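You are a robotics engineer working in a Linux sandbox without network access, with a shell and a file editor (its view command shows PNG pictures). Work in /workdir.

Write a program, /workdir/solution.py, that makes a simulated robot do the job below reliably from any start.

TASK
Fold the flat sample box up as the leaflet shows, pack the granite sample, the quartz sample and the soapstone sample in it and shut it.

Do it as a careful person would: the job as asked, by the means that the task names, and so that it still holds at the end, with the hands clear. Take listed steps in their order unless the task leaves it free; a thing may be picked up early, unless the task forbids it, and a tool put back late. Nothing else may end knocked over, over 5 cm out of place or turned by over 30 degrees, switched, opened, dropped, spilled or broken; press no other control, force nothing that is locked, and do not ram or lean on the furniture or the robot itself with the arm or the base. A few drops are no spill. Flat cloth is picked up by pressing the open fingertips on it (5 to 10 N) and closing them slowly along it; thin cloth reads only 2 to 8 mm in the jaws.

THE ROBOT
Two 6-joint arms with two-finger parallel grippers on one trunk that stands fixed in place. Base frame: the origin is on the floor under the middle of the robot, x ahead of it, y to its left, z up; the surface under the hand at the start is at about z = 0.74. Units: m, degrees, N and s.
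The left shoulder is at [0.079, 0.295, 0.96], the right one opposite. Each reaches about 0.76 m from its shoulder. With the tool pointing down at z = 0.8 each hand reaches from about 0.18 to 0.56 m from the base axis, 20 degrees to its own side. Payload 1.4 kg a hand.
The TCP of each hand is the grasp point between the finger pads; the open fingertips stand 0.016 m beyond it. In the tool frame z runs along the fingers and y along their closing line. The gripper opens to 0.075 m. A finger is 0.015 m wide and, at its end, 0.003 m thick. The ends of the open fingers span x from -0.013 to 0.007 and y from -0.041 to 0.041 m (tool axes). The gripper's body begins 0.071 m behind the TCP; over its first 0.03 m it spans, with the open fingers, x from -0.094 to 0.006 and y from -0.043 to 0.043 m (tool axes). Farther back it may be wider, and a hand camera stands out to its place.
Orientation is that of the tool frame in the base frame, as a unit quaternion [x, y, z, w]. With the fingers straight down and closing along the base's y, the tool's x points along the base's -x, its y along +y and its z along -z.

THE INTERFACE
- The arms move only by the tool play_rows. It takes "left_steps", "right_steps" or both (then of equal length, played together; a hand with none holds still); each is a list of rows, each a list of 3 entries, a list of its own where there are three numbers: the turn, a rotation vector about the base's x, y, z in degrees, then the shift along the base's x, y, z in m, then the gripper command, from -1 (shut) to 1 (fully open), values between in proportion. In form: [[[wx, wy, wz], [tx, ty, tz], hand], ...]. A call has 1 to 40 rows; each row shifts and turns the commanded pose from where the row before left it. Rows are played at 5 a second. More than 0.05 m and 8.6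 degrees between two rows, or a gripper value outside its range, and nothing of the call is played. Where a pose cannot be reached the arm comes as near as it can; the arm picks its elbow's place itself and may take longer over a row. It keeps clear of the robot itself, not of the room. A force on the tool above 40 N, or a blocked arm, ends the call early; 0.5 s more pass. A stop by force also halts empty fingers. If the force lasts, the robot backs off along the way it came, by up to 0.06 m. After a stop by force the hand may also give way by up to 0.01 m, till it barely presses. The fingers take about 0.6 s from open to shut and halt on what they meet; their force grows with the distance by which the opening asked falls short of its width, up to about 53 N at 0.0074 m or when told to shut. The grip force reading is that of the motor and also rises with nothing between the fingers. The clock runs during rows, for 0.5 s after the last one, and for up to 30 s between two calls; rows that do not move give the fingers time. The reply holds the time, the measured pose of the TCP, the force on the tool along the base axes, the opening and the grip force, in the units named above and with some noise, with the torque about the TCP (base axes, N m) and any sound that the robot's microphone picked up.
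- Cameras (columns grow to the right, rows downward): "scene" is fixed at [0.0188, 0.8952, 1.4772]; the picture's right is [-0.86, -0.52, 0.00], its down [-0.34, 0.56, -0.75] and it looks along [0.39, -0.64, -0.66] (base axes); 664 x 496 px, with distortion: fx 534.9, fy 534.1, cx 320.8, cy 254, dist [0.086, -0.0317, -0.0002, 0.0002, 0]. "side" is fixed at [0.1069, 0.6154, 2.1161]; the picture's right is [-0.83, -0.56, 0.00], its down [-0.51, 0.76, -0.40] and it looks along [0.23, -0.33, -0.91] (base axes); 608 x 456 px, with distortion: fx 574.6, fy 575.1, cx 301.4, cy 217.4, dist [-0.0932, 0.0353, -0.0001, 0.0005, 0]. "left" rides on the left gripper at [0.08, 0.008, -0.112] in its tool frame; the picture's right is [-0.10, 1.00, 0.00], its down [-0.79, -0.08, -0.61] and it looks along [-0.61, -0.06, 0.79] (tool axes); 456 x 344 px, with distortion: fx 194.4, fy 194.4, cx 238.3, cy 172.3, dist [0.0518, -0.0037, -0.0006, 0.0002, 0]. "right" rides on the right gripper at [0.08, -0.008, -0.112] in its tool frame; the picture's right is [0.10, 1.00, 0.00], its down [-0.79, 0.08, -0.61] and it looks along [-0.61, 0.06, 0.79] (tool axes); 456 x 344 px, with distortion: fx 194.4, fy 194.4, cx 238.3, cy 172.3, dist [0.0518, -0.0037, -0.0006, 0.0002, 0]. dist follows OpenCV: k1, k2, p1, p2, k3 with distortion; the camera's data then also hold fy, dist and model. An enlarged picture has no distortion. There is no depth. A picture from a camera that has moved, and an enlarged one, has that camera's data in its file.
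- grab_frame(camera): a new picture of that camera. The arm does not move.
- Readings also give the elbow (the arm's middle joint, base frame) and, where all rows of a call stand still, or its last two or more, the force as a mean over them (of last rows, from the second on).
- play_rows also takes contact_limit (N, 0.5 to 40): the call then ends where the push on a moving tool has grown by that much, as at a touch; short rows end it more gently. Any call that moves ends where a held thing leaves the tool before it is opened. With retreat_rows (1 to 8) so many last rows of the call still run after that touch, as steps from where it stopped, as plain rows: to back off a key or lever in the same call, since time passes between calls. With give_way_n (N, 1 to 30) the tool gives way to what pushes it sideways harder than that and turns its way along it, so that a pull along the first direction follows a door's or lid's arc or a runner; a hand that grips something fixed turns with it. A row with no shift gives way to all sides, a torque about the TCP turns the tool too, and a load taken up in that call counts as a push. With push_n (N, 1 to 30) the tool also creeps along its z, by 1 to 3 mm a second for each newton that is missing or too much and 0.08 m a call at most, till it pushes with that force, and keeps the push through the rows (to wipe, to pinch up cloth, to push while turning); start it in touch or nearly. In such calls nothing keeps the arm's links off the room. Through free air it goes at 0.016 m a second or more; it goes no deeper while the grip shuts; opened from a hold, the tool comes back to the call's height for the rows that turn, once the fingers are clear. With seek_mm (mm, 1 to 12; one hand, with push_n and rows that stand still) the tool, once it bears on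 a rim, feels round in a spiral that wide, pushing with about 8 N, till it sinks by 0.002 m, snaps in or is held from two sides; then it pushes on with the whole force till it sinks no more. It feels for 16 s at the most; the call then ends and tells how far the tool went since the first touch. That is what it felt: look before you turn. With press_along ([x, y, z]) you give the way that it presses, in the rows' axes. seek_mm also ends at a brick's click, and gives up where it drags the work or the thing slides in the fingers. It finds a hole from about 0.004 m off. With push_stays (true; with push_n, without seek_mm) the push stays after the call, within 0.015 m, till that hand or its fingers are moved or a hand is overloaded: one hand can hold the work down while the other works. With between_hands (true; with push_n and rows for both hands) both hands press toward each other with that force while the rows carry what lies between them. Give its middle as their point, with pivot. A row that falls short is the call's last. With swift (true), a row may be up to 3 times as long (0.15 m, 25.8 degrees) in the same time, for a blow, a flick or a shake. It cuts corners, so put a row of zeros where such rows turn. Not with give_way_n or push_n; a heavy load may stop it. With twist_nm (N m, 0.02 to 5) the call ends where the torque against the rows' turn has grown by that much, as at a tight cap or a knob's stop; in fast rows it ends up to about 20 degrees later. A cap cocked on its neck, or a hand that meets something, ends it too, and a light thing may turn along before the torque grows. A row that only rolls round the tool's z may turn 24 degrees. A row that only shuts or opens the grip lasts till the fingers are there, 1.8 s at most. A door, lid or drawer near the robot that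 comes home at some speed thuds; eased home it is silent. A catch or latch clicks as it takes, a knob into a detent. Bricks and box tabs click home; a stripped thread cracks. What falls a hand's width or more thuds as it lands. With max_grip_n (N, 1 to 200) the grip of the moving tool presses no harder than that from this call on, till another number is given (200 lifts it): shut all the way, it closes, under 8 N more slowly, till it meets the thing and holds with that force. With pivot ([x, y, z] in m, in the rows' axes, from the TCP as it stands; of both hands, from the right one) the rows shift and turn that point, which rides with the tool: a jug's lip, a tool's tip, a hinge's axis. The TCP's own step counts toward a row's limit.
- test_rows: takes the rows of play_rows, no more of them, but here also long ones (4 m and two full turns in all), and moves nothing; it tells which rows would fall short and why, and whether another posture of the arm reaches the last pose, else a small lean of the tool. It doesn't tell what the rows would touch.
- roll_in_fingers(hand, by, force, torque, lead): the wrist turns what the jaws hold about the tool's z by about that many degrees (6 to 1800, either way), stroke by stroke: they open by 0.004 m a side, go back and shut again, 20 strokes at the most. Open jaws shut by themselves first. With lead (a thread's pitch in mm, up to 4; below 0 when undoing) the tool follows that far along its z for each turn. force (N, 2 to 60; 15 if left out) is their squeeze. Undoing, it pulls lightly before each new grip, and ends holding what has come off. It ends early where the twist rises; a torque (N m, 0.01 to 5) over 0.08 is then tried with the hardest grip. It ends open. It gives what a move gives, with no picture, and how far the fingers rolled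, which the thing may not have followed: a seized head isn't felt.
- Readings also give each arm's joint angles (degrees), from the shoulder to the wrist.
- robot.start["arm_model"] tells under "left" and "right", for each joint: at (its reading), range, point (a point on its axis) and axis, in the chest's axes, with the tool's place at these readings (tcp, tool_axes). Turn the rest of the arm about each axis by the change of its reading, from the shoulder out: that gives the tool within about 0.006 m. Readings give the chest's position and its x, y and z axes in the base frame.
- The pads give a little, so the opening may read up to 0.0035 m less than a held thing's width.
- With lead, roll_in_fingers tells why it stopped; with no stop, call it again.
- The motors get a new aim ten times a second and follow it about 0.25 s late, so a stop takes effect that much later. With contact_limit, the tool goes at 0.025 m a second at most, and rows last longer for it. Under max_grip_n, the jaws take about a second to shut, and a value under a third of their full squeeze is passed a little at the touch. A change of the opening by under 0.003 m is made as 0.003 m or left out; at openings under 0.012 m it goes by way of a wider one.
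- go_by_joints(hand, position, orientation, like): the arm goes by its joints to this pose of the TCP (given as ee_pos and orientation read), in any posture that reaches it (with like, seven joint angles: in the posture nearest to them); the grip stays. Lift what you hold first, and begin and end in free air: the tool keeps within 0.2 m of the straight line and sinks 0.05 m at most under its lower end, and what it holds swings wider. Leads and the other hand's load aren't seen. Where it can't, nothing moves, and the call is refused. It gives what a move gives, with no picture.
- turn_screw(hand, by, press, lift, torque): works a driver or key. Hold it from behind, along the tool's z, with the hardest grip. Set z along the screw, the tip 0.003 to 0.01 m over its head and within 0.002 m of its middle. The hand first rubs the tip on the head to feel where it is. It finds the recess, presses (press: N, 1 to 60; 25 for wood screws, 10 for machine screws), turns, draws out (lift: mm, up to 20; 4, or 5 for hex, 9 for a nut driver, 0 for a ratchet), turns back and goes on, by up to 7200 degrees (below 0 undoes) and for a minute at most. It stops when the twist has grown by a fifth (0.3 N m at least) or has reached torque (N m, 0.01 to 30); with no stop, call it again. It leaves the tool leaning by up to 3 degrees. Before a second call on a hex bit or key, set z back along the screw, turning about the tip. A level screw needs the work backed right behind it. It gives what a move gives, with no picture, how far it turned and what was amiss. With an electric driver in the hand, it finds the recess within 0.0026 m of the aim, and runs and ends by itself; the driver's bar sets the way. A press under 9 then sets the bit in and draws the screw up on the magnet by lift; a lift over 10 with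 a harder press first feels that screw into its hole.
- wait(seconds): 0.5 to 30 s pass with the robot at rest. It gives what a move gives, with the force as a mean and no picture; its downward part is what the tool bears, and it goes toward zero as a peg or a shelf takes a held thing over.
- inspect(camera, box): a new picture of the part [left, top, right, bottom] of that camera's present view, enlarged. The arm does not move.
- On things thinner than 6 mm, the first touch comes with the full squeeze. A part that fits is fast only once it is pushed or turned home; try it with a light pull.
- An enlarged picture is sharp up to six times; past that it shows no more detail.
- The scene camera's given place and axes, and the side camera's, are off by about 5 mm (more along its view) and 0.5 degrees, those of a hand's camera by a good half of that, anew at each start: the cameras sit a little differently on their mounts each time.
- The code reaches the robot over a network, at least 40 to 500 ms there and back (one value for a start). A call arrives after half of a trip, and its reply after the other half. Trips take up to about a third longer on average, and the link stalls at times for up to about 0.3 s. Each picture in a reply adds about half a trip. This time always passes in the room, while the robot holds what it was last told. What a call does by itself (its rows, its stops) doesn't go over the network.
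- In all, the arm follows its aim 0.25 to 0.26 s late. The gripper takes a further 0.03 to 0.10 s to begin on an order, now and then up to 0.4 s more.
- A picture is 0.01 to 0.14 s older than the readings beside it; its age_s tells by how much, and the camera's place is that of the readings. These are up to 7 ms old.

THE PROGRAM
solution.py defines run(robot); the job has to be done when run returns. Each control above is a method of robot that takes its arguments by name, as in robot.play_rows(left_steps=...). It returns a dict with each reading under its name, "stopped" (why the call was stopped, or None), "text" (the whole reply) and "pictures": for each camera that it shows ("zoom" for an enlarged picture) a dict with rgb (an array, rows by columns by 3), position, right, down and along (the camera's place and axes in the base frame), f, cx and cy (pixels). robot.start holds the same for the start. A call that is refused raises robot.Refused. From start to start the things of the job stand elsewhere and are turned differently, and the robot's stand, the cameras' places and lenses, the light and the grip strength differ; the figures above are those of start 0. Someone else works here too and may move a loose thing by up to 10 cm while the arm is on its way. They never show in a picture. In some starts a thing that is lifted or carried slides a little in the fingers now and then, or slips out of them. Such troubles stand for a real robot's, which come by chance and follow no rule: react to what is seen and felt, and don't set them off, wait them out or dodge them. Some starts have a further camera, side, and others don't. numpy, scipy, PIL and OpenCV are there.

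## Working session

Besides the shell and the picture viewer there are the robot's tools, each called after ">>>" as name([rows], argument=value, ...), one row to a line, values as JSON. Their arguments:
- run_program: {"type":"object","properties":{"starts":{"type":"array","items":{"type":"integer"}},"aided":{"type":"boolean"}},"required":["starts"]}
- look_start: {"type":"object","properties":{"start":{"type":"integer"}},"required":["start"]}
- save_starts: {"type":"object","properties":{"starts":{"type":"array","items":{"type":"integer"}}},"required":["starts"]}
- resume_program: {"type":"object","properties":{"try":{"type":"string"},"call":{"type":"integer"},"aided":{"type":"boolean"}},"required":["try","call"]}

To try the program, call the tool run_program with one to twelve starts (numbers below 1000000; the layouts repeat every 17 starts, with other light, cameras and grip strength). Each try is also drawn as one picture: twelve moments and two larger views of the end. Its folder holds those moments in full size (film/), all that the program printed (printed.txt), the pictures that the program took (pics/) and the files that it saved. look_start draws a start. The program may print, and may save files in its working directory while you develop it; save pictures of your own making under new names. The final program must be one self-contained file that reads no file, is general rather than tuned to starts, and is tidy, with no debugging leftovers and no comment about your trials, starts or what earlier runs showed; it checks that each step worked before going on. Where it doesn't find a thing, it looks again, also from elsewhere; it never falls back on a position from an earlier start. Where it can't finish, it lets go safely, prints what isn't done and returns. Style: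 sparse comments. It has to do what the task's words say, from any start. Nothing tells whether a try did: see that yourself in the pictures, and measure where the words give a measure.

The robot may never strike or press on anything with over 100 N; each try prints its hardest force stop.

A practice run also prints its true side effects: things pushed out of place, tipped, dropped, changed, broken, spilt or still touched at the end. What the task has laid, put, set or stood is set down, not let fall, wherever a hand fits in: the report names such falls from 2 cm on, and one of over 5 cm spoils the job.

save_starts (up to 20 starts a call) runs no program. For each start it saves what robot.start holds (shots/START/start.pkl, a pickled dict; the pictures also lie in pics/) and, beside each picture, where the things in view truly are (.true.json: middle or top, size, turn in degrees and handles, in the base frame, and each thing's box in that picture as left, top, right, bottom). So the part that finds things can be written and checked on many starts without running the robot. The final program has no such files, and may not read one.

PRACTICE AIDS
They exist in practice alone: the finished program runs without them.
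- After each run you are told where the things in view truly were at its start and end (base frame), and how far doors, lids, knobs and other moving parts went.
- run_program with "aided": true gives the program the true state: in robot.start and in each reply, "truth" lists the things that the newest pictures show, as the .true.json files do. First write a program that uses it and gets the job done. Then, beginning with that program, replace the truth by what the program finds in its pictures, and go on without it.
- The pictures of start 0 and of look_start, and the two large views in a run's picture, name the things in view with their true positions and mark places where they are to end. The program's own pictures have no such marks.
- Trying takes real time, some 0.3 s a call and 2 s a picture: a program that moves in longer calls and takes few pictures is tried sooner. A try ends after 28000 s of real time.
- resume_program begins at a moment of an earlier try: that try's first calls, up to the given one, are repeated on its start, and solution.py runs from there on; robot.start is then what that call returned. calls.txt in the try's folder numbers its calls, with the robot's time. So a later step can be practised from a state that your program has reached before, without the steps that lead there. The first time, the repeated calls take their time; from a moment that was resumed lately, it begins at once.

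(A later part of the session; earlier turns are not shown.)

>>> run_program(starts=[211311,318404,223450,270579,106691,238088,402319,417755], aided=true)

```text
start 211311: the program ran to its end; ended at 1309 s after 663 calls; force stops 0; side effects: none; picture: runs/133_start211311/film.png
truly, at the start (base frame, m): flat sample box middle [0.413, 0.115, 0.741], turned -102.0 degrees; granite sample middle [0.371, -0.132, 0.764], turned -4.0 degrees; flat sample box inside top [0.415, 0.114, 0.743], turned -102.0 degrees; quartz sample middle [0.449, -0.14, 0.764], turned -9.0 degrees; soapstone sample middle [0.527, -0.147, 0.764], turned -5.0 degrees; flat sample box front wall middle [0.312, 0.136, 0.741], turned to -0.0 degrees (shut 90.0, open 0.0); flat sample box wall top middle [0.288, 0.141, 0.741], turned to -0.0 degrees (shut 90.0, open 0.0); flat sample box inner wall middle [0.264, 0.146, 0.741], turned to 0.0 degrees (shut 90.0, open 0.0); flat sample box right front ear middle [0.286, 0.021, 0.741], turned to -0.0 degrees (shut 90.0, open 0.0); flat sample box right side middle [0.389, -0.001, 0.741], turned to 0.0 degrees (shut 90.0, open 0.0); flat sample box left front ear middle [0.335, 0.252, 0.741], turned to -0.0 degrees (shut 90.0, open 0.0); flat sample box left side middle [0.438, 0.23, 0.741], turned to 0.0 degrees (shut 90.0, open 0.0); flat sample box back wall middle [0.514, 0.093, 0.741], turned to -0.0 degrees (shut 90.0, open 0.0); flat sample box right back ear middle [0.489, -0.022, 0.741], turned to 0.0 degrees (shut 90.0, open 0.0); flat sample box left back ear middle [0.538, 0.209, 0.741], turned to 0.0 degrees (shut 90.0, open 0.0); stone sample board middle [0.449, -0.14, 0.747], turned -6.0 degrees
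truly, at the end (base frame, m): flat sample box middle [0.387, 0.315, 0.741], turned 180.0 degrees; granite sample middle [0.328, 0.314, 0.753], turned -1.0 degrees; flat sample box inside top [0.387, 0.313, 0.743], turned 180.0 degrees; quartz sample middle [0.438, 0.307, 0.753], turned 0.0 degrees; soapstone sample middle [0.382, 0.306, 0.753], turned 1.0 degrees; flat sample box wall top middle [0.387, 0.394, 0.784], turned to 95.0 degrees (shut 90.0, open 0.0); flat sample box right side middle [0.29, 0.315, 0.763], turned to 89.8 degrees (shut 90.0, open 0.0); flat sample box front wall middle [0.387, 0.397, 0.763], turned to 89.4 degrees (shut 90.0, open 0.0); stone sample board middle [0.449, -0.14, 0.747], turned -6.0 degrees; flat sample box right lid wing middle [0.295, 0.31, 0.765], turned to 90.8 degrees (shut 90.0, open 0.0); flat sample box inner wall middle [0.387, 0.39, 0.763], turned to 85.5 degrees (shut 90.0, open 0.0); flat sample box lid flap middle [0.387, 0.386, 0.761], turned to 82.5 degrees (shut 90.0, open 0.0); scrap tray middle [0.6, -0.345, 0.753], turned -90.0 degrees; flat sample box lid middle [0.387, 0.308, 0.781], turned to 95.2 degrees (shut 90.0, open 0.0); flat sample box left front ear middle [0.457, 0.393, 0.763], turned to 89.6 degrees (shut 90.0, open 0.0); flat sample box right back ear middle [0.315, 0.237, 0.763], turned to 89.3 degrees (shut 90.0, open 0.0)
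truly, parts that move: flat sample box front wall turns from 90 (shut) to 0 (open) degrees: -0 at the start, -0 to 90.7 on the way, 89.4 at the end; flat sample box wall top turns from 90 (shut) to 0 (open) degrees: -0 at the start, -1.5 to 95 on the way, 95 at the end; flat sample box inner wall turns from 90 (shut) to 0 (open) degrees: 0 at the start, -1.1 to 108.4 on the way, 85.5 at the end; flat sample box right front ear turns from 90 (shut) to 0 (open) degrees: -0 at the start, -18.9 to 153 on the way, 89.6 at the end; flat sample box right side turns from 90 (shut) to 0 (open) degrees: 0 at the start, 0 to 143 on the way, 89.8 at the end; flat sample box left front ear turns from 90 (shut) to 0 (open) degrees: -0 at the start, -22.5 to 159 on the way, 89.6 at the end; flat sample box left side turns from 90 (shut) to 0 (open) degrees: 0 at the start, 0 to 144.3 on the way, 89.8 at the end; flat sample box back wall turns from 90 (shut) to 0 (open) degrees: -0 at the start, -0.3 to 90.7 on the way, 87.2 at the end
DONE

start 318404: the program ran to its end; ended at 1778 s after 902 calls; force stops 0; side effects: none; picture: runs/133_start318404/film.png
truly, at the start (base frame, m): flat sample box middle [0.335, 0.148, 0.741], turned -2.0 degrees; granite sample middle [0.385, -0.128, 0.764], turned -137.0 degrees; flat sample box inside top [0.335, 0.15, 0.743], turned -2.0 degrees; quartz sample middle [0.325, -0.178, 0.764], turned -142.0 degrees; soapstone sample middle [0.266, -0.229, 0.764], turned -138.0 degrees; flat sample box left side middle [0.217, 0.151, 0.741], turned to 0.0 degrees (shut 90.0, open 0.0); flat sample box front wall middle [0.332, 0.045, 0.741], turned to -0.0 degrees (shut 90.0, open 0.0); stone sample board middle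 [0.325, -0.178, 0.747], turned -139.0 degrees; flat sample box back wall middle [0.338, 0.251, 0.741], turned to -0.0 degrees (shut 90.0, open 0.0); flat sample box wall top middle [0.332, 0.02, 0.741], turned to -0.0 degrees (shut 90.0, open 0.0); flat sample box left front ear middle [0.214, 0.046, 0.741], turned to -0.0 degrees (shut 90.0, open 0.0); flat sample box inner wall middle [0.331, -0.004, 0.741], turned to 0.0 degrees (shut 90.0, open 0.0); flat sample box left back ear middle [0.221, 0.254, 0.741], turned to 0.0 degrees (shut 90.0, open 0.0); flat sample box right side middle [0.454, 0.145, 0.741], turned to 0.0 degrees (shut 90.0, open 0.0); flat sample box right front ear middle [0.45, 0.039, 0.741], turned to -0.0 degrees (shut 90.0, open 0.0); flat sample box right back ear middle [0.456, 0.247, 0.741], turned to 0.0 degrees (shut 90.0, open 0.0)
truly, at the end (base frame, m): flat sample box middle [0.397, 0.309, 0.741], turned -176.0 degrees; granite sample middle [0.338, 0.297, 0.753], turned -176.0 degrees; flat sample box inside top [0.397, 0.307, 0.743], turned -176.0 degrees; quartz sample middle [0.444, 0.305, 0.753], turned -176.0 degrees; soapstone sample middle [0.392, 0.299, 0.753], turned -176.0 degrees; stone sample board middle [0.325, -0.179, 0.747], turned -139.0 degrees; flat sample box right front ear middle [0.322, 0.382, 0.763], turned to 89.5 degrees (shut 90.0, open 0.0); flat sample box wall top middle [0.392, 0.387, 0.784], turned to 94.9 degrees (shut 90.0, open 0.0); flat sample box front wall middle [0.392, 0.39, 0.763], turned to 89.3 degrees (shut 90.0, open 0.0); flat sample box inner wall middle [0.392, 0.383, 0.763], turned to 84.1 degrees (shut 90.0, open 0.0); scrap tray middle [0.55, -0.295, 0.753], turned -90.0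 degrees; flat sample box right side middle [0.301, 0.302, 0.763], turned to 89.8 degrees (shut 90.0, open 0.0); flat sample box lid flap middle [0.392, 0.379, 0.761], turned to 84.3 degrees (shut 90.0, open 0.0); flat sample box right lid wing middle [0.306, 0.298, 0.765], turned to 91.7 degrees (shut 90.0, open 0.0); flat sample box lid middle [0.397, 0.302, 0.781], turned to 95.2 degrees (shut 90.0, open 0.0); flat sample box left front ear middle [0.461, 0.391, 0.763], turned to 89.5 degrees (shut 90.0, open 0.0)
truly, parts that move: flat sample box left side turns from 90 (shut) to 0 (open) degrees: 0 at the start, 0 to 140.5 on the way, 89.8 at the end; flat sample box front wall turns from 90 (shut) to 0 (open) degrees: -0 at the start, -0.1 to 90.8 on the way, 89.3 at the end; flat sample box back wall turns from 90 (shut) to 0 (open) degrees: -0 at the start, -0.3 to 90.7 on the way, 87.2 at the end; flat sample box wall top turns from 90 (shut) to 0 (open) degrees: -0 at the start, -0.5 to 98.5 on the way, 94.9 at the end; flat sample box left front ear turns from 90 (shut) to 0 (open) degrees: -0 at the start, -10.6 to 156.9 on the way, 89.5 at the end; flat sample box inner wall turns from 90 (shut) to 0 (open) degrees: 0 at the start, -0.3 to 109.2 on the way, 84.1 at the end; flat sample box left back ear turns from 90 (shut) to 0 (open) degrees: 0 at the start, -10.7 to 156.7 on the way, 91.2 at the end; flat sample box right side turns from 90 (shut) to 0 (open) degrees: 0 at the start, 0 to 154.5 on the way, 89.8 at the end
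DONE

start 223450: the program ran to its end; ended at 1562 s after 790 calls; force stops 0; side effects: none; picture: runs/133_start223450/film.png
truly, at the start (base frame, m): flat sample box middle [0.386, 0.197, 0.741], turned -98.0 degrees; granite sample middle [0.401, -0.163, 0.764], turned 94.0 degrees; flat sample box inside top [0.388, 0.197, 0.743], turned -98.0 degrees; quartz sample middle [0.399, -0.085, 0.764], turned 89.0 degrees; soapstone sample middle [0.397, -0.007, 0.764], turned 93.0 degrees; flat sample box front wall middle [0.284, 0.212, 0.741], turned to -0.0 degrees (shut 90.0, open 0.0); flat sample box wall top middle [0.259, 0.215, 0.741], turned to -0.0 degrees (shut 90.0, open 0.0); flat sample box inner wall middle [0.235, 0.218, 0.741], turned to 0.0 degrees (shut 90.0, open 0.0); flat sample box right front ear middle [0.265, 0.095, 0.741], turned to -0.0 degrees (shut 90.0, open 0.0); flat sample box right side middle [0.37, 0.08, 0.741], turned to 0.0 degrees (shut 90.0, open 0.0); flat sample box left front ear middle [0.298, 0.329, 0.741], turned to -0.0 degrees (shut 90.0, open 0.0); flat sample box left side middle [0.402, 0.314, 0.741], turned to 0.0 degrees (shut 90.0, open 0.0); flat sample box back wall middle [0.488, 0.183, 0.741], turned to -0.0 degrees (shut 90.0, open 0.0); flat sample box right back ear middle [0.471, 0.066, 0.741], turned to 0.0 degrees (shut 90.0, open 0.0); flat sample box left back ear middle [0.504, 0.3, 0.741], turned to 0.0 degrees (shut 90.0, open 0.0); scrap tray middle [0.6, -0.245, 0.753], turned -90.0 degrees
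truly, at the end (base frame, m): flat sample box middle [0.381, 0.37, 0.741], turned -177.0 degrees; granite sample middle [0.324, 0.357, 0.753], turned 3.0 degrees; flat sample box inside top [0.381, 0.369, 0.743], turned -177.0 degrees; quartz sample middle [0.438, 0.374, 0.753], turned 2.0 degrees; soapstone sample middle [0.38, 0.356, 0.753], turned -177.0 degrees; flat sample box right front ear middle [0.307, 0.445, 0.763], turned to 89.5 degrees (shut 90.0, open 0.0); flat sample box wall top middle [0.376, 0.449, 0.784], turned to 94.6 degrees (shut 90.0, open 0.0); flat sample box right side middle [0.284, 0.365, 0.763], turned to 89.8 degrees (shut 90.0, open 0.0); flat sample box right lid wing middle [0.289, 0.36, 0.765], turned to 90.8 degrees (shut 90.0, open 0.0); flat sample box front wall middle [0.376, 0.452, 0.763], turned to 89.4 degrees (shut 90.0, open 0.0); flat sample box inner wall middle [0.376, 0.445, 0.763], turned to 84.4 degrees (shut 90.0, open 0.0); flat sample box lid flap middle [0.377, 0.44, 0.761], turned to 84.3 degrees (shut 90.0, open 0.0); flat sample box lid middle [0.381, 0.363, 0.781], turned to 95.2 degrees (shut 90.0, open 0.0); flat sample box left front ear middle [0.445, 0.453, 0.762], turned to 89.6 degrees (shut 90.0, open 0.0); stone sample board middle [0.399, -0.085, 0.747], turned 92.0 degrees; scrap tray middle [0.6, -0.245, 0.753], turned -90.0 degrees
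truly, parts that move: flat sample box front wall turns from 90 (shut) to 0 (open) degrees: -0 at the start, -0.1 to 91.4 on the way, 89.4 at the end; flat sample box wall top turns from 90 (shut) to 0 (open) degrees: -0 at the start, -0.3 to 98.8 on the way, 94.6 at the end; flat sample box inner wall turns from 90 (shut) to 0 (open) degrees: 0 at the start, -0.1 to 109.6 on the way, 84.4 at the end; flat sample box right front ear turns from 90 (shut) to 0 (open) degrees: -0 at the start, -15.7 to 154 on the way, 89.5 at the end; flat sample box right side turns from 90 (shut) to 0 (open) degrees: 0 at the start, 0 to 141.7 on the way, 89.8 at the end; flat sample box left front ear turns from 90 (shut) to 0 (open) degrees: -0 at the start, -23.2 to 160.3 on the way, 89.6 at the end; flat sample box left side turns from 90 (shut) to 0 (open) degrees: 0 at the start, 0 to 144.5 on the way, 91.7 at the end; flat sample box back wall turns from 90 (shut) to 0 (open) degrees: -0 at the start, -0.2 to 90.8 on the way, 87.2 at the end
DONE

start 270579: the program ran to its end; ended at 1153 s after 669 calls; force stops 0; side effects: none; picture: runs/133_start270579/film.png
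truly, at the start (base frame, m): flat sample box middle [0.379, 0.18, 0.741], turned -76.0 degrees; granite sample middle [0.416, -0.199, 0.764], turned 114.0 degrees; flat sample box inside top [0.38, 0.18, 0.743], turned -76.0 degrees; quartz sample middle [0.388, -0.126, 0.764], turned 109.0 degrees; soapstone sample middle [0.359, -0.054, 0.764], turned 113.0 degrees; flat sample box front wall middle [0.279, 0.154, 0.741], turned to -0.0 degrees (shut 90.0, open 0.0); flat sample box wall top middle [0.255, 0.148, 0.741], turned to -0.0 degrees (shut 90.0, open 0.0); flat sample box left side middle [0.349, 0.295, 0.741], turned to 0.0 degrees (shut 90.0, open 0.0); stone sample board middle [0.388, -0.126, 0.747], turned 112.0 degrees; flat sample box back wall middle [0.479, 0.206, 0.741], turned to -0.0 degrees (shut 90.0, open 0.0); flat sample box right side middle [0.408, 0.066, 0.741], turned to 0.0 degrees (shut 90.0, open 0.0); flat sample box inner wall middle [0.231, 0.142, 0.741], turned to 0.0 degrees (shut 90.0, open 0.0); flat sample box left front ear middle [0.247, 0.268, 0.741], turned to -0.0 degrees (shut 90.0, open 0.0); flat sample box right front ear middle [0.306, 0.04, 0.741], turned to -0.0 degrees (shut 90.0, open 0.0); flat sample box left back ear middle [0.449, 0.32, 0.741], turned to 0.0 degrees (shut 90.0, open 0.0); flat sample box right back ear middle [0.507, 0.091, 0.741], turned to 0.0 degrees (shut 90.0, open 0.0)
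truly, at the end (base frame, m): flat sample box middle [0.382, 0.326, 0.741], turned -177.0 degrees; granite sample middle [0.324, 0.313, 0.753], turned 3.0 degrees; flat sample box inside top [0.382, 0.325, 0.743], turned -177.0 degrees; quartz sample middle [0.436, 0.322, 0.753], turned -178.0 degrees; soapstone sample middle [0.384, 0.323, 0.753], turned -177.0 degrees; flat sample box right front ear middle [0.308, 0.401, 0.763], turned to 89.5 degrees (shut 90.0, open 0.0); flat sample box wall top middle [0.378, 0.405, 0.784], turned to 94.4 degrees (shut 90.0, open 0.0); flat sample box front wall middle [0.378, 0.408, 0.763], turned to 89.4 degrees (shut 90.0, open 0.0); flat sample box inner wall middle [0.378, 0.401, 0.763], turned to 84.6 degrees (shut 90.0, open 0.0); flat sample box right side middle [0.286, 0.321, 0.763], turned to 89.7 degrees (shut 90.0, open 0.0); flat sample box right lid wing middle [0.291, 0.316, 0.765], turned to 89.6 degrees (shut 90.0, open 0.0); flat sample box lid flap middle [0.378, 0.396, 0.761], turned to 84.3 degrees (shut 90.0, open 0.0); stone sample board middle [0.388, -0.127, 0.747], turned 112.0 degrees; flat sample box lid middle [0.383, 0.319, 0.781], turned to 95.2 degrees (shut 90.0, open 0.0); flat sample box left front ear middle [0.447, 0.409, 0.763], turned to 89.5 degrees (shut 90.0, open 0.0); flat sample box right back ear middle [0.315, 0.244, 0.763], turned to 89.3 degrees (shut 90.0, open 0.0)
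truly, parts that move: flat sample box front wall turns from 90 (shut) to 0 (open) degrees: -0 at the start, -0 to 90.7 on the way, 89.4 at the end; flat sample box wall top turns from 90 (shut) to 0 (open) degrees: -0 at the start, -1.4 to 98.6 on the way, 94.4 at the end; flat sample box left side turns from 90 (shut) to 0 (open) degrees: 0 at the start, 0 to 141.4 on the way, 89.7 at the end; flat sample box back wall turns from 90 (shut) to 0 (open) degrees: -0 at the start, -0.6 to 90.7 on the way, 87.2 at the end; flat sample box right side turns from 90 (shut) to 0 (open) degrees: 0 at the start, 0 to 143.4 on the way, 89.7 at the end; flat sample box inner wall turns from 90 (shut) to 0 (open) degrees: 0 at the start, -1.1 to 110.2 on the way, 84.6 at the end; flat sample box left front ear turns from 90 (shut) to 0 (open) degrees: -0 at the start, -14.6 to 161.4 on the way, 89.5 at the end; flat sample box right front ear turns from 90 (shut) to 0 (open) degrees: -0 at the start, -20 to 152 on the way, 89.5 at the end
DONE

start 106691: the program ran to its end; ended at 2313 s after 1153 calls; force stops 3, the hardest at 44 N; side effects: none; picture: runs/133_start106691/film.png
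truly, at the start (base frame, m): flat sample box middle [0.44, 0.229, 0.741], turned -119.0 degrees; granite sample middle [0.399, -0.015, 0.764], turned -107.0 degrees; flat sample box inside top [0.442, 0.228, 0.743], turned -119.0 degrees; quartz sample middle [0.374, -0.088, 0.764], turned -112.0 degrees; soapstone sample middle [0.349, -0.162, 0.764], turned -108.0 degrees; flat sample box right front ear middle [0.291, 0.176, 0.741], turned to -0.0 degrees (shut 90.0, open 0.0); flat sample box front wall middle [0.35, 0.279, 0.741], turned to -0.0 degrees (shut 90.0, open 0.0); flat sample box wall top middle [0.328, 0.291, 0.741], turned to -0.0 degrees (shut 90.0, open 0.0); flat sample box inner wall middle [0.307, 0.302, 0.741], turned to 0.0 degrees (shut 90.0, open 0.0); flat sample box right side middle [0.384, 0.126, 0.741], turned to 0.0 degrees (shut 90.0, open 0.0); stone sample board middle [0.374, -0.088, 0.747], turned -109.0 degrees; flat sample box left front ear middle [0.405, 0.383, 0.741], turned to -0.0 degrees (shut 90.0, open 0.0); flat sample box right back ear middle [0.474, 0.077, 0.741], turned to 0.0 degrees (shut 90.0, open 0.0); flat sample box left side middle [0.497, 0.333, 0.741], turned to 0.0 degrees (shut 90.0, open 0.0); flat sample box back wall middle [0.531, 0.18, 0.741], turned to -0.0 degrees (shut 90.0, open 0.0); flat sample box left back ear middle [0.587, 0.284, 0.741], turned to 0.0 degrees (shut 90.0, open 0.0)
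truly, at the end (base frame, m): flat sample box middle [0.375, 0.374, 0.741], turned -179.0 degrees; granite sample middle [0.318, 0.365, 0.753], turned -179.0 degrees; flat sample box inside top [0.375, 0.372, 0.743], turned -179.0 degrees; quartz sample middle [0.425, 0.373, 0.753], turned -179.0 degrees; soapstone sample middle [0.376, 0.363, 0.753], turned -179.0 degrees; flat sample box right front ear middle [0.304, 0.451, 0.763], turned to 89.5 degrees (shut 90.0, open 0.0); flat sample box wall top middle [0.374, 0.453, 0.784], turned to 92.3 degrees (shut 90.0, open 0.0); flat sample box right side middle [0.278, 0.372, 0.763], turned to 89.6 degrees (shut 90.0, open 0.0); flat sample box front wall middle [0.374, 0.456, 0.763], turned to 89.3 degrees (shut 90.0, open 0.0); flat sample box inner wall middle [0.374, 0.449, 0.763], turned to 86.7 degrees (shut 90.0, open 0.0); flat sample box right back ear middle [0.304, 0.295, 0.763], turned to 90.1 degrees (shut 90.0, open 0.0); flat sample box left front ear middle [0.443, 0.454, 0.763], turned to 89.5 degrees (shut 90.0, open 0.0); scrap tray middle [0.6, -0.245, 0.753], turned -90.0 degrees; stone sample board middle [0.36, -0.049, 0.747], turned -105.0 degrees; flat sample box left side middle [0.472, 0.376, 0.763], turned to 89.3 degrees (shut 90.0, open 0.0); flat sample box back wall middle [0.377, 0.271, 0.741], turned to 0.0 degrees (shut 90.0, open 0.0)
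truly, parts that move: flat sample box right front ear turns from 90 (shut) to 0 (open) degrees: -0 at the start, -13.3 to 157.6 on the way, 89.5 at the end; flat sample box front wall turns from 90 (shut) to 0 (open) degrees: -0 at the start, -0.1 to 91.3 on the way, 89.3 at the end; flat sample box wall top turns from 90 (shut) to 0 (open) degrees: -0 at the start, -0.3 to 97.7 on the way, 92.3 at the end; flat sample box inner wall turns from 90 (shut) to 0 (open) degrees: 0 at the start, -0.1 to 108.9 on the way, 86.7 at the end; flat sample box right side turns from 90 (shut) to 0 (open) degrees: 0 at the start, 0 to 140.7 on the way, 89.6 at the end; flat sample box left front ear turns from 90 (shut) to 0 (open) degrees: -0 at the start, -24.7 to 158.3 on the way, 89.5 at the end; flat sample box right back ear turns from 90 (shut) to 0 (open) degrees: 0 at the start, -13.2 to 160.2 on the way, 90.1 at the end; flat sample box left side turns from 90 (shut) to 0 (open) degrees: 0 at the start, 0 to 145.1 on the way, 89.3 at the end
GAVE UP the left hand has come down on something

start 238088: the program ran to its end; ended at 1429 s after 776 calls; force stops 0; side effects: none; picture: runs/133_start238088/film.png
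truly, at the start (base frame, m): flat sample box middle [0.399, 0.19, 0.741], turned -104.0 degrees; granite sample middle [0.432, -0.013, 0.764], turned -92.0 degrees; flat sample box inside top [0.4, 0.19, 0.743], turned -104.0 degrees; quartz sample middle [0.427, -0.091, 0.764], turned -97.0 degrees; soapstone sample middle [0.422, -0.169, 0.764], turned -93.0 degrees; flat sample box front wall middle [0.299, 0.215, 0.741], turned to -0.0 degrees (shut 90.0, open 0.0); flat sample box wall top middle [0.274, 0.221, 0.741], turned to -0.0 degrees (shut 90.0, open 0.0); flat sample box inner wall middle [0.251, 0.227, 0.741], turned to -0.0 degrees (shut 90.0, open 0.0); flat sample box left front ear middle [0.325, 0.33, 0.741], turned to 0.0 degrees (shut 90.0, open 0.0); flat sample box right front ear middle [0.268, 0.101, 0.741], turned to -0.0 degrees (shut 90.0, open 0.0); flat sample box left side middle [0.427, 0.305, 0.741], turned to 0.0 degrees (shut 90.0, open 0.0); flat sample box right side middle [0.37, 0.075, 0.741], turned to 0.0 degrees (shut 90.0, open 0.0); flat sample box back wall middle [0.499, 0.165, 0.741], turned to -0.0 degrees (shut 90.0, open 0.0); flat sample box left back ear middle [0.527, 0.28, 0.741], turned to 0.0 degrees (shut 90.0, open 0.0); flat sample box right back ear middle [0.47, 0.051, 0.741], turned to 0.0 degrees (shut 90.0, open 0.0); flat sample box lid middle [0.594, 0.141, 0.741], turned to 0.0 degrees (shut 90.0, open 0.0)
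truly, at the end (base frame, m): flat sample box middle [0.381, 0.348, 0.741], turned -177.0 degrees; granite sample middle [0.327, 0.336, 0.753], turned -176.0 degrees; flat sample box inside top [0.381, 0.346, 0.743], turned -177.0 degrees; quartz sample middle [0.44, 0.35, 0.753], turned -177.0 degrees; soapstone sample middle [0.379, 0.337, 0.753], turned -176.0 degrees; flat sample box right front ear middle [0.307, 0.422, 0.763], turned to 89.5 degrees (shut 90.0, open 0.0); flat sample box wall top middle [0.376, 0.426, 0.784], turned to 95.0 degrees (shut 90.0, open 0.0); flat sample box front wall middle [0.376, 0.43, 0.763], turned to 89.3 degrees (shut 90.0, open 0.0); flat sample box right side middle [0.284, 0.342, 0.763], turned to 90.2 degrees (shut 90.0, open 0.0); flat sample box inner wall middle [0.376, 0.423, 0.763], turned to 84.1 degrees (shut 90.0, open 0.0); flat sample box right lid wing middle [0.289, 0.337, 0.765], turned to 90.8 degrees (shut 90.0, open 0.0); flat sample box lid flap middle [0.376, 0.418, 0.761], turned to 84.3 degrees (shut 90.0, open 0.0); flat sample box lid middle [0.381, 0.341, 0.781], turned to 95.2 degrees (shut 90.0, open 0.0); flat sample box left front ear middle [0.445, 0.43, 0.763], turned to 89.5 degrees (shut 90.0, open 0.0); flat sample box right back ear middle [0.313, 0.265, 0.763], turned to 89.4 degrees (shut 90.0, open 0.0); stone sample board middle [0.427, -0.091, 0.747], turned -94.0 degrees
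truly, parts that move: flat sample box front wall turns from 90 (shut) to 0 (open) degrees: -0 at the start, -0 to 91.6 on the way, 89.3 at the end; flat sample box wall top turns from 90 (shut) to 0 (open) degrees: -0 at the start, -0 to 98.5 on the way, 95 at the end; flat sample box inner wall turns from 90 (shut) to 0 (open) degrees: -0 at the start, -0 to 109.7 on the way, 84.1 at the end; flat sample box left front ear turns from 90 (shut) to 0 (open) degrees: 0 at the start, -20.3 to 159.5 on the way, 89.5 at the end; flat sample box right front ear turns from 90 (shut) to 0 (open) degrees: -0 at the start, -18.8 to 156 on the way, 89.5 at the end; flat sample box left side turns from 90 (shut) to 0 (open) degrees: 0 at the start, 0 to 143.5 on the way, 89.8 at the end; flat sample box right side turns from 90 (shut) to 0 (open) degrees: 0 at the start, 0 to 142.9 on the way, 90.2 at the end; flat sample box back wall turns from 90 (shut) to 0 (open) degrees: -0 at the start, -1 to 90.7 on the way, 87.2 at the end
DONE

start 402319: the program ran to its end; ended at 1348 s after 771 calls; force stops 0; side effects: none; picture: runs/133_start402319/film.png
truly, at the start (base frame, m): flat sample box middle [0.324, 0.172, 0.741], turned 37.0 degrees; granite sample middle [0.321, -0.306, 0.764], turned 71.0 degrees; flat sample box inside top [0.323, 0.173, 0.743], turned 37.0 degrees; quartz sample middle [0.349, -0.233, 0.764], turned 66.0 degrees; soapstone sample middle [0.377, -0.16, 0.764], turned 70.0 degrees; stone sample board middle [0.349, -0.233, 0.747], turned 69.0 degrees; flat sample box front wall middle [0.386, 0.089, 0.741], turned to -0.0 degrees (shut 90.0, open 0.0); flat sample box left front ear middle [0.293, 0.017, 0.741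], turned to 0.0 degrees (shut 90.0, open 0.0); flat sample box wall top middle [0.401, 0.069, 0.741], turned to -0.0 degrees (shut 90.0, open 0.0); flat sample box left side middle [0.23, 0.101, 0.741], turned to 0.0 degrees (shut 90.0, open 0.0); flat sample box inner wall middle [0.416, 0.049, 0.741], turned to 0.0 degrees (shut 90.0, open 0.0); flat sample box back wall middle [0.263, 0.254, 0.741], turned to -0.0 degrees (shut 90.0, open 0.0); flat sample box right front ear middle [0.482, 0.158, 0.741], turned to -0.0 degrees (shut 90.0, open 0.0); flat sample box left back ear middle [0.168, 0.183, 0.741], turned to 0.0 degrees (shut 90.0, open 0.0); flat sample box right side middle [0.419, 0.242, 0.741], turned to 0.0 degrees (shut 90.0, open 0.0); flat sample box right back ear middle [0.357, 0.324, 0.741], turned to 0.0 degrees (shut 90.0, open 0.0)
truly, at the end (base frame, m): flat sample box middle [0.386, 0.316, 0.741], turned -180.0 degrees; granite sample middle [0.33, 0.308, 0.753], turned 0.0 degrees; flat sample box inside top [0.386, 0.314, 0.743], turned -180.0 degrees; quartz sample middle [0.438, 0.306, 0.753], turned 0.0 degrees; soapstone sample middle [0.384, 0.316, 0.753], turned -1.0 degrees; stone sample board middle [0.349, -0.233, 0.747], turned 69.0 degrees; flat sample box right front ear middle [0.317, 0.395, 0.762], turned to 89.6 degrees (shut 90.0, open 0.0); flat sample box wall top middle [0.386, 0.395, 0.784], turned to 94.9 degrees (shut 90.0, open 0.0); scrap tray middle [0.55, -0.345, 0.753], turned -90.0 degrees; flat sample box front wall middle [0.386, 0.398, 0.763], turned to 89.4 degrees (shut 90.0, open 0.0); flat sample box right side middle [0.29, 0.316, 0.763], turned to 91.3 degrees (shut 90.0, open 0.0); flat sample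 box inner wall middle [0.386, 0.391, 0.763], turned to 84.1 degrees (shut 90.0, open 0.0); flat sample box right lid wing middle [0.294, 0.311, 0.765], turned to 89.6 degrees (shut 90.0, open 0.0); flat sample box lid flap middle [0.386, 0.386, 0.761], turned to 84.3 degrees (shut 90.0, open 0.0); flat sample box lid middle [0.386, 0.309, 0.781], turned to 95.2 degrees (shut 90.0, open 0.0); flat sample box left front ear middle [0.455, 0.395, 0.763], turned to 89.5 degrees (shut 90.0, open 0.0)
truly, parts that move: flat sample box front wall turns from 90 (shut) to 0 (open) degrees: -0 at the start, -0 to 90.7 on the way, 89.4 at the end; flat sample box left front ear turns from 90 (shut) to 0 (open) degrees: 0 at the start, -17.7 to 156.7 on the way, 89.5 at the end; flat sample box wall top turns from 90 (shut) to 0 (open) degrees: -0 at the start, -1.3 to 95.1 on the way, 94.9 at the end; flat sample box left side turns from 90 (shut) to 0 (open) degrees: 0 at the start, 0 to 142.5 on the way, 89.8 at the end; flat sample box inner wall turns from 90 (shut) to 0 (open) degrees: 0 at the start, -0.9 to 110.2 on the way, 84.1 at the end; flat sample box back wall turns from 90 (shut) to 0 (open) degrees: -0 at the start, -0.4 to 90.7 on the way, 87.2 at the end; flat sample box right front ear turns from 90 (shut) to 0 (open) degrees: -0 at the start, -15.2 to 154.3 on the way, 89.6 at the end; flat sample box left back ear turns from 90 (shut) to 0 (open) degrees: 0 at the start, -17.7 to 154.2 on the way, 86.5 at the end
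DONE

start 417755: the program ran to its end; ended at 1959 s after 992 calls; force stops 0; side effects: none; picture: runs/133_start417755/film.png
truly, at the start (base frame, m): flat sample box middle [0.324, 0.172, 0.741], turned 37.0 degrees; granite sample middle [0.321, -0.306, 0.764], turned 71.0 degrees; flat sample box inside top [0.323, 0.173, 0.743], turned 37.0 degrees; quartz sample middle [0.349, -0.233, 0.764], turned 66.0 degrees; soapstone sample middle [0.377, -0.16, 0.764], turned 70.0 degrees; stone sample board middle [0.349, -0.233, 0.747], turned 69.0 degrees; flat sample box left side middle [0.23, 0.101, 0.741], turned to 0.0 degrees (shut 90.0, open 0.0); flat sample box left front ear middle [0.293, 0.017, 0.741], turned to 0.0 degrees (shut 90.0, open 0.0); flat sample box front wall middle [0.386, 0.089, 0.741], turned to -0.0 degrees (shut 90.0, open 0.0); flat sample box wall top middle [0.401, 0.069, 0.741], turned to -0.0 degrees (shut 90.0, open 0.0); flat sample box inner wall middle [0.416, 0.049, 0.741], turned to 0.0 degrees (shut 90.0, open 0.0); flat sample box left back ear middle [0.168, 0.183, 0.741], turned to 0.0 degrees (shut 90.0, open 0.0); flat sample box back wall middle [0.263, 0.254, 0.741], turned to -0.0 degrees (shut 90.0, open 0.0); scrap tray middle [0.55, -0.345, 0.753], turned -90.0 degrees; flat sample box right side middle [0.419, 0.242, 0.741], turned to 0.0 degrees (shut 90.0, open 0.0); flat sample box right front ear middle [0.482, 0.158, 0.741], turned to -0.0 degrees (shut 90.0, open 0.0)
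truly, at the end (base frame, m): flat sample box middle [0.396, 0.303, 0.741], turned -179.0 degrees; granite sample middle [0.34, 0.293, 0.753], turned 2.0 degrees; flat sample box inside top [0.396, 0.301, 0.743], turned -179.0 degrees; quartz sample middle [0.45, 0.296, 0.753], turned 1.0 degrees; soapstone sample middle [0.396, 0.302, 0.753], turned 0.0 degrees; stone sample board middle [0.349, -0.233, 0.747], turned 69.0 degrees; flat sample box right front ear middle [0.325, 0.38, 0.763], turned to 89.5 degrees (shut 90.0, open 0.0); scrap tray middle [0.55, -0.345, 0.753], turned -90.0 degrees; flat sample box wall top middle [0.395, 0.381, 0.784], turned to 94.0 degrees (shut 90.0, open 0.0); flat sample box front wall middle [0.395, 0.385, 0.763], turned to 89.4 degrees (shut 90.0, open 0.0); flat sample box right side middle [0.299, 0.301, 0.763], turned to 89.7 degrees (shut 90.0, open 0.0); flat sample box inner wall middle [0.395, 0.378, 0.763], turned to 85.7 degrees (shut 90.0, open 0.0); flat sample box right lid wing middle [0.304, 0.296, 0.765], turned to 89.6 degrees (shut 90.0, open 0.0); flat sample box lid flap middle [0.395, 0.373, 0.761], turned to 83.4 degrees (shut 90.0, open 0.0); flat sample box lid middle [0.396, 0.296, 0.781], turned to 95.3 degrees (shut 90.0, open 0.0); flat sample box left front ear middle [0.464, 0.382, 0.763], turned to 89.5 degrees (shut 90.0, open 0.0)
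truly, parts that move: flat sample box left side turns from 90 (shut) to 0 (open) degrees: 0 at the start, 0 to 149.3 on the way, 89.7 at the end; flat sample box left front ear turns from 90 (shut) to 0 (open) degrees: 0 at the start, -30.7 to 155.1 on the way, 89.5 at the end; flat sample box front wall turns from 90 (shut) to 0 (open) degrees: -0 at the start, -0 to 90.7 on the way, 89.4 at the end; flat sample box wall top turns from 90 (shut) to 0 (open) degrees: -0 at the start, -0.3 to 94.4 on the way, 94 at the end; flat sample box inner wall turns from 90 (shut) to 0 (open) degrees: 0 at the start, -0.2 to 108.7 on the way, 85.7 at the end; flat sample box left back ear turns from 90 (shut) to 0 (open) degrees: 0 at the start, -31.2 to 156.9 on the way, 90.1 at the end; flat sample box back wall turns from 90 (shut) to 0 (open) degrees: -0 at the start, -0.2 to 90.7 on the way, 87.2 at the end; flat sample box right side turns from 90 (shut) to 0 (open) degrees: 0 at the start, 0 to 145.4 on the way, 89.7 at the end
DONE
```

```bash
cd /workdir; for f in runs/133_*/log.txt; do echo "## $f"; grep "lifted\|curled\|TROUBLE\|GAVE" $f | awk '{if($1=="TROUBLE")print; else print $1,$(NF-2),$(NF-1),$NF}' | tr '\n' ';'; echo; grep "  over #\|  horn [0-9o]\|pressed\|eased\|  left #" $f | awk '{printf "%s %s %s %s; ",$1,$(NF-2),$(NF-1),$NF}'; echo; grep covers $f | cut -c1-130; done
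```

```text
## runs/133_start106691/log.txt
lifted 0 -0 -0;lifted 0 -0 0;lifted 0 -0 -0;lifted 0 -0 0;lifted 0 -0 -0;lifted 0 0 0;TROUBLE the front wall does not come up;curled -0 5 0;curled -0 9 6;lifted 24 35 18;lifted 48 24 12;TROUBLE the left hand met too much resistance;TROUBLE the left hand has come down on something;TROUBLE the left hand has come down on something;TROUBLE the left hand has come down on something;TROUBLE the left hand has come down on something;TROUBLE the left hand has come down on something;TROUBLE the left hand has come down on something;GAVE down on something;
released 89 79 75; released 93 79 75; released 90 82 77; released 91 82 76; 
## runs/133_start211311/log.txt
lifted 23 15 13;lifted 47 10 8;
released 90 79 77; released 91 78 77; released 87 78 79; released 91 78 78; over 47 96 91; horn 91 66 58; horn 91 64 72; horn 91 62 85; horn 91 68 102; horn 86 85 102; horn 88 94 84; horn 89 94 84; horn 88 95 83; horn 87 95 82; pressed 87 95 82; pressed 90 93 85; pressed 90 92 86; eased 87 95 82; left 87 95 82; 
  covers [1.00 1.00 1.00] 86 97 [332 354 375 394 392 397 400 416] front=89 top=95 inner=86 back=87 lid=95 flap=82 left=90 lfe=90 l
## runs/133_start223450/log.txt
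lifted 26 12 10;lifted 49 9 8;TROUBLE the flap does not go in;
released 91 79 79; released 94 79 79; released 87 82 79; released 90 82 78; over 45 93 92; horn 91 64 56; horn 91 61 72; horn 91 59 87; horn 86 72 107; horn 85 79 110; horn 85 79 110; horn 85 79 110; horn 85 79 110; horn 85 79 110; horn 86 83 113; horn 86 85 121; horn 86 86 122; over 71 93 91; horn 90 69 78; horn 91 68 85; horn 91 68 92; horn 87 90 96; horn 87 90 96; horn 87 90 96; horn 87 90 96; horn 87 90 96; horn 87 90 96; horn 89 94 86; horn 90 93 87; horn 90 93 88; horn 90 93 87; pressed 90 93 87; pressed 91 92 88; pressed 91 92 88; eased 87 95 84; left 87 95 84; 
  covers [1.00 1.00] 87 91 [276 302 308 315 349 392 408 385] front=89 top=95 inner=84 back=87 lid=95 flap=84 left=92 lfe=90 lbe=89
## runs/133_start238088/log.txt
lifted -0 1 1;lifted 44 10 8;
released 90 78 79; released 88 76 79; released 88 76 78; released 90 76 78; over 46 95 91; horn 91 65 56; horn 91 62 71; horn 91 59 89; horn 90 70 115; horn 90 70 115; horn 89 72 114; horn 88 73 114; horn 86 76 112; horn 85 78 112; horn 86 81 116; horn 87 83 123; horn 86 85 125; horn 87 90 89; pressed 87 95 85; pressed 90 92 88; pressed 90 92 88; eased 87 95 84; left 87 95 84; 
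  covers [1.00 1.00 1.00] 88 95 [382 392 409 411 428 443 462 467] front=89 top=95 inner=84 back=87 lid=95 flap=84 left=90 lfe=90 l
## runs/133_start270579/log.txt
lifted 26 14 13;lifted 50 9 8;
released 91 76 80; released 90 76 80; released 86 76 78; released 92 76 77; over 51 94 90; horn 91 67 61; horn 91 64 73; horn 91 63 87; horn 91 66 99; horn 89 79 105; horn 89 94 86; horn 89 94 86; horn 89 93 86; horn 89 94 86; pressed 89 94 86; pressed 90 93 88; pressed 90 92 88; eased 87 95 84; left 87 95 84; 
  covers [1.00 1.00 1.00] 87 95 [296 324 358 362 368 398 413 432] front=89 top=94 inner=85 back=87 lid=95 flap=84 left=90 lfe=90 l
## runs/133_start318404/log.txt
lifted 1 -0 -0;lifted -0 -0 0;lifted 0 -0 -0;lifted 0 -0 0;lifted 0 -0 -0;lifted 0 0 0;TROUBLE the front wall does not come up;curled -0 5 2;lifted 14 50 18;lifted 39 36 10;
released 89 79 89; released 94 82 89; released 87 80 88; released 89 80 83; over 50 94 92; horn 91 65 61; horn 91 62 75; horn 91 60 88; horn 91 66 109; horn 89 74 113; horn 88 75 112; horn 85 80 110; horn 85 80 110; horn 85 80 110; horn 86 83 115; horn 87 84 122; horn 86 86 123; horn 87 91 88; pressed 87 95 84; pressed 89 93 87; pressed 90 92 88; eased 87 95 84; left 87 95 84; 
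  covers [1.00 1.00 1.00] 87 95 [337 355 383 395 425 451 464 491] front=89 top=95 inner=84 back=87 lid=95 flap=84 left=90 lfe=90 l
## runs/133_start402319/log.txt
lifted 24 14 13;lifted 48 9 8;
released 88 79 78; released 89 78 78; released 88 79 78; released 89 79 78; over 45 90 90; horn 91 65 57; horn 91 62 73; horn 91 59 89; horn 90 71 114; horn 90 71 114; horn 89 71 114; horn 85 78 111; horn 85 78 111; horn 85 78 111; horn 87 80 115; horn 87 84 122; horn 89 81 127; horn 87 92 87; pressed 90 93 87; pressed 90 93 88; pressed 90 92 88; eased 87 95 84; left 87 95 84; 
  covers [1.00 1.00 1.00] 88 95 [300 320 331 340 375 442 488 498] front=89 top=95 inner=84 back=87 lid=95 flap=84 left=90 lfe=90 l
## runs/133_start417755/log.txt
TROUBLE the left does not stay folded;lifted 0 -0 -0;lifted 0 0 0;lifted 39 13 11;lifted 58 6 5;
released 88 84 85; released 92 83 85; released 86 85 83; released 89 85 82; over 47 94 90; horn 91 68 56; horn 91 65 68; horn 91 64 81; horn 91 67 96; horn 88 95 84; horn 88 94 85; horn 88 94 85; horn 87 95 84; horn 87 95 84; pressed 87 95 84; pressed 87 95 84; pressed 88 94 85; eased 87 95 83; left 87 95 83; 
  covers [1.00 1.00 1.00] 88 94 [348 362 387 401 421 447 460 457] front=89 top=94 inner=86 back=87 lid=95 flap=83 left=90 lfe=90 l
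```

```bash
cd /workdir; sed -n '/checkpoint 3/,$p' runs/133_start106691/log.txt | grep -v "stone \|look #" | cut -c1-170 | head -60
```

```text
== checkpoint 3 fold the front wall (1180s) call 587 t 1111.5 | front=89 top=94 inner=85 left=90 lfe=90 lbe=90 right=90 rfe=90 rbe=90
berth granite 0.85 (1, 0)
  support 5.4 #594 tip [-0 374 12] gap 65.5 sq 0 F [2 -2 5] 
  down #600 tip [56 9 4] gap 41.8 sq 52 F [-1 0 4] 
berth quartz 0.58 (1, -20)
  support 5.6 #614 tip [18 449 15] gap 65.8 sq 0 F [2 -3 4] 
  down #620 tip [-58 13 10] gap 41.8 sq 52 F [0 -1 5] 
   settle #631 carry [-3.9 -0.3 -6.0]
  support 7.6 #635 tip [57 513 16] gap 65.5 sq 0 F [2 0 8] 
  down #641 tip [6 231 6] gap 41.8 sq 52 F [-4 -3 6] 
  support 0.0 #654 tip [5 243 6] gap 65.8 sq 0 F [1 1 1] 
  down #660 tip [-3 11 6] gap 41.8 sq 52 F [-0 1 5] 
== checkpoint 4 pack the samples (1304s) call 667 t 1266.3 | front=89 top=94 inner=85 left=90 lfe=90 lbe=90 right=90 rfe=90 rbe=90
crease left wing left (0, 0, 1) 1.00
   touch [2.5 1.4 0.7]
  bend left wing 0->30 #684 tip [-83 209 11] gap 42.5 sq 0 F [-6 2 23] 8
   touch [-0.2 0.3 0.5]
  bend left wing 8->32 #701 tip [-95 208 13] gap 66.8 sq 13 F [-9 1 24] 36
   touch [-0.3 0.1 -0.6]
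  bend left wing 12->89 #713 tip [-82 210 21] gap 47.0 sq 0 F [-9 1 14] 74
   touch [-3.9 1.2 -0.1]
  bend left wing 37->167 #728 tip [-69 212 10] gap 8.5 sq 4 F [-5 0 17] 163
crease right wing left (0, 0, -1) 0.74
   touch [2.4 0.6 0.8]
  bend right wing 0->30 #750 tip [100 203 12] gap 50.5 sq 10 F [5 2 25] 27
   touch [0.6 0.2 1.0]
  bend right wing 6->36 #769 tip [92 203 12] gap 61.2 sq 14 F [6 0 27] 40
   touch [1.9 3.0 0.8]
  bend right wing 13->90 #783 tip [83 204 19] gap 45.7 sq 0 F [9 -2 19] 78
   touch [1.5 2.0 0.9]
  bend right wing 34->166 #799 tip [68 203 9] gap 9.2 sq 1 F [5 1 16] 160
crease flap left (0.025, 0, -1) 0.93
   settle #810 straddle [0.9 -1.4 9.8]
   touch [-0.9 2.4 12.2]
   #815 play_rows STOP stopped in row 3 (left hand): the force on the tool passed its limit at 40 N (the readings are from after the stop); the commanded pose is now the 
    F #815 straddle bend ask [-0 -0 27] read [1 2 4] off [-6 1 7] q [33 44 93 42 88 31] l lag 0mm 0deg q[0 0 0 0 0 0]
   settle #816 straddle [-5.3 1.2 3.6]
   touch [4.0 0.2 8.8]
  bend flap 0->0 #822 tip [28 317 15] gap 0.0 sq 36 F [2 1 28] 0
   #823 play_rows STOP stopped in row 5 (left hand): the force on the tool passed its limit at 44 N (the readings are from after the stop); the commanded pose is now the 
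    F #823 work bend ask [-0 -0 -0] read [0 0 0] off [2 -6 -22] q [32 43 98 33 85 32] l lag 0mm 0deg q[0 0 0 0 0 0]
TROUBLE the left hand met too much resistance
   at #823 front=89 top=94 inner=85 left=90 lfe=90 lbe=90 lw=92 right=90 rfe=90 rbe=90 rw=91
crease flap left (0.025, 0, -1) 0.93
   touch [-1.4 -0.1 2.6]
  bend flap 3->33 #875 tip [23 279 12] gap 48.3 sq 0 F [0 7 24] 9
   touch [-0.2 1.7 1.7]
  bend flap 13->90 #889 tip [23 269 21] gap 46.0 sq 0 F [-1 7 23] 81
   touch [0.1 1.9 1.8]
  bend flap 44->102 #902 tip [25 263 15] gap 39.8 sq 0 F [-1 7 21] 98
== checkpoint 5 fold the lid's wings and flap (1770s) call 907 t 1720.6 | front=89 top=94 inner=85 flap=49 left=90 lfe=90 lbe=90 lw=92 right=90 rfe=90 rbe=90 rw=91
bench [0.371 0.354 -184.000] 0.58 cost 0.19 
drag left ('left', 0, 0, 1) 2 2 [0.015 0.007 5.045]
bench [0.371 0.354 -184.000] 0.59 cost 0.19 
drag left ('left', 0, 0, 1) 2 2 [0.008 0.002 1.367]
bench [0.379 0.356 -182.564] 0.27 cost -0.18 stay
swing (0.03, 0, 1) 0.27
   settle #932 raise_lid [3.2 -13.0 13.4]
TROUBLE the left hand has come down on something
   at #932 front=89 top=93 inner=86 flap=49 left=89 lfe=90 lbe=90 lw=92 right=90 rfe=90 rbe=90 rw=91
```

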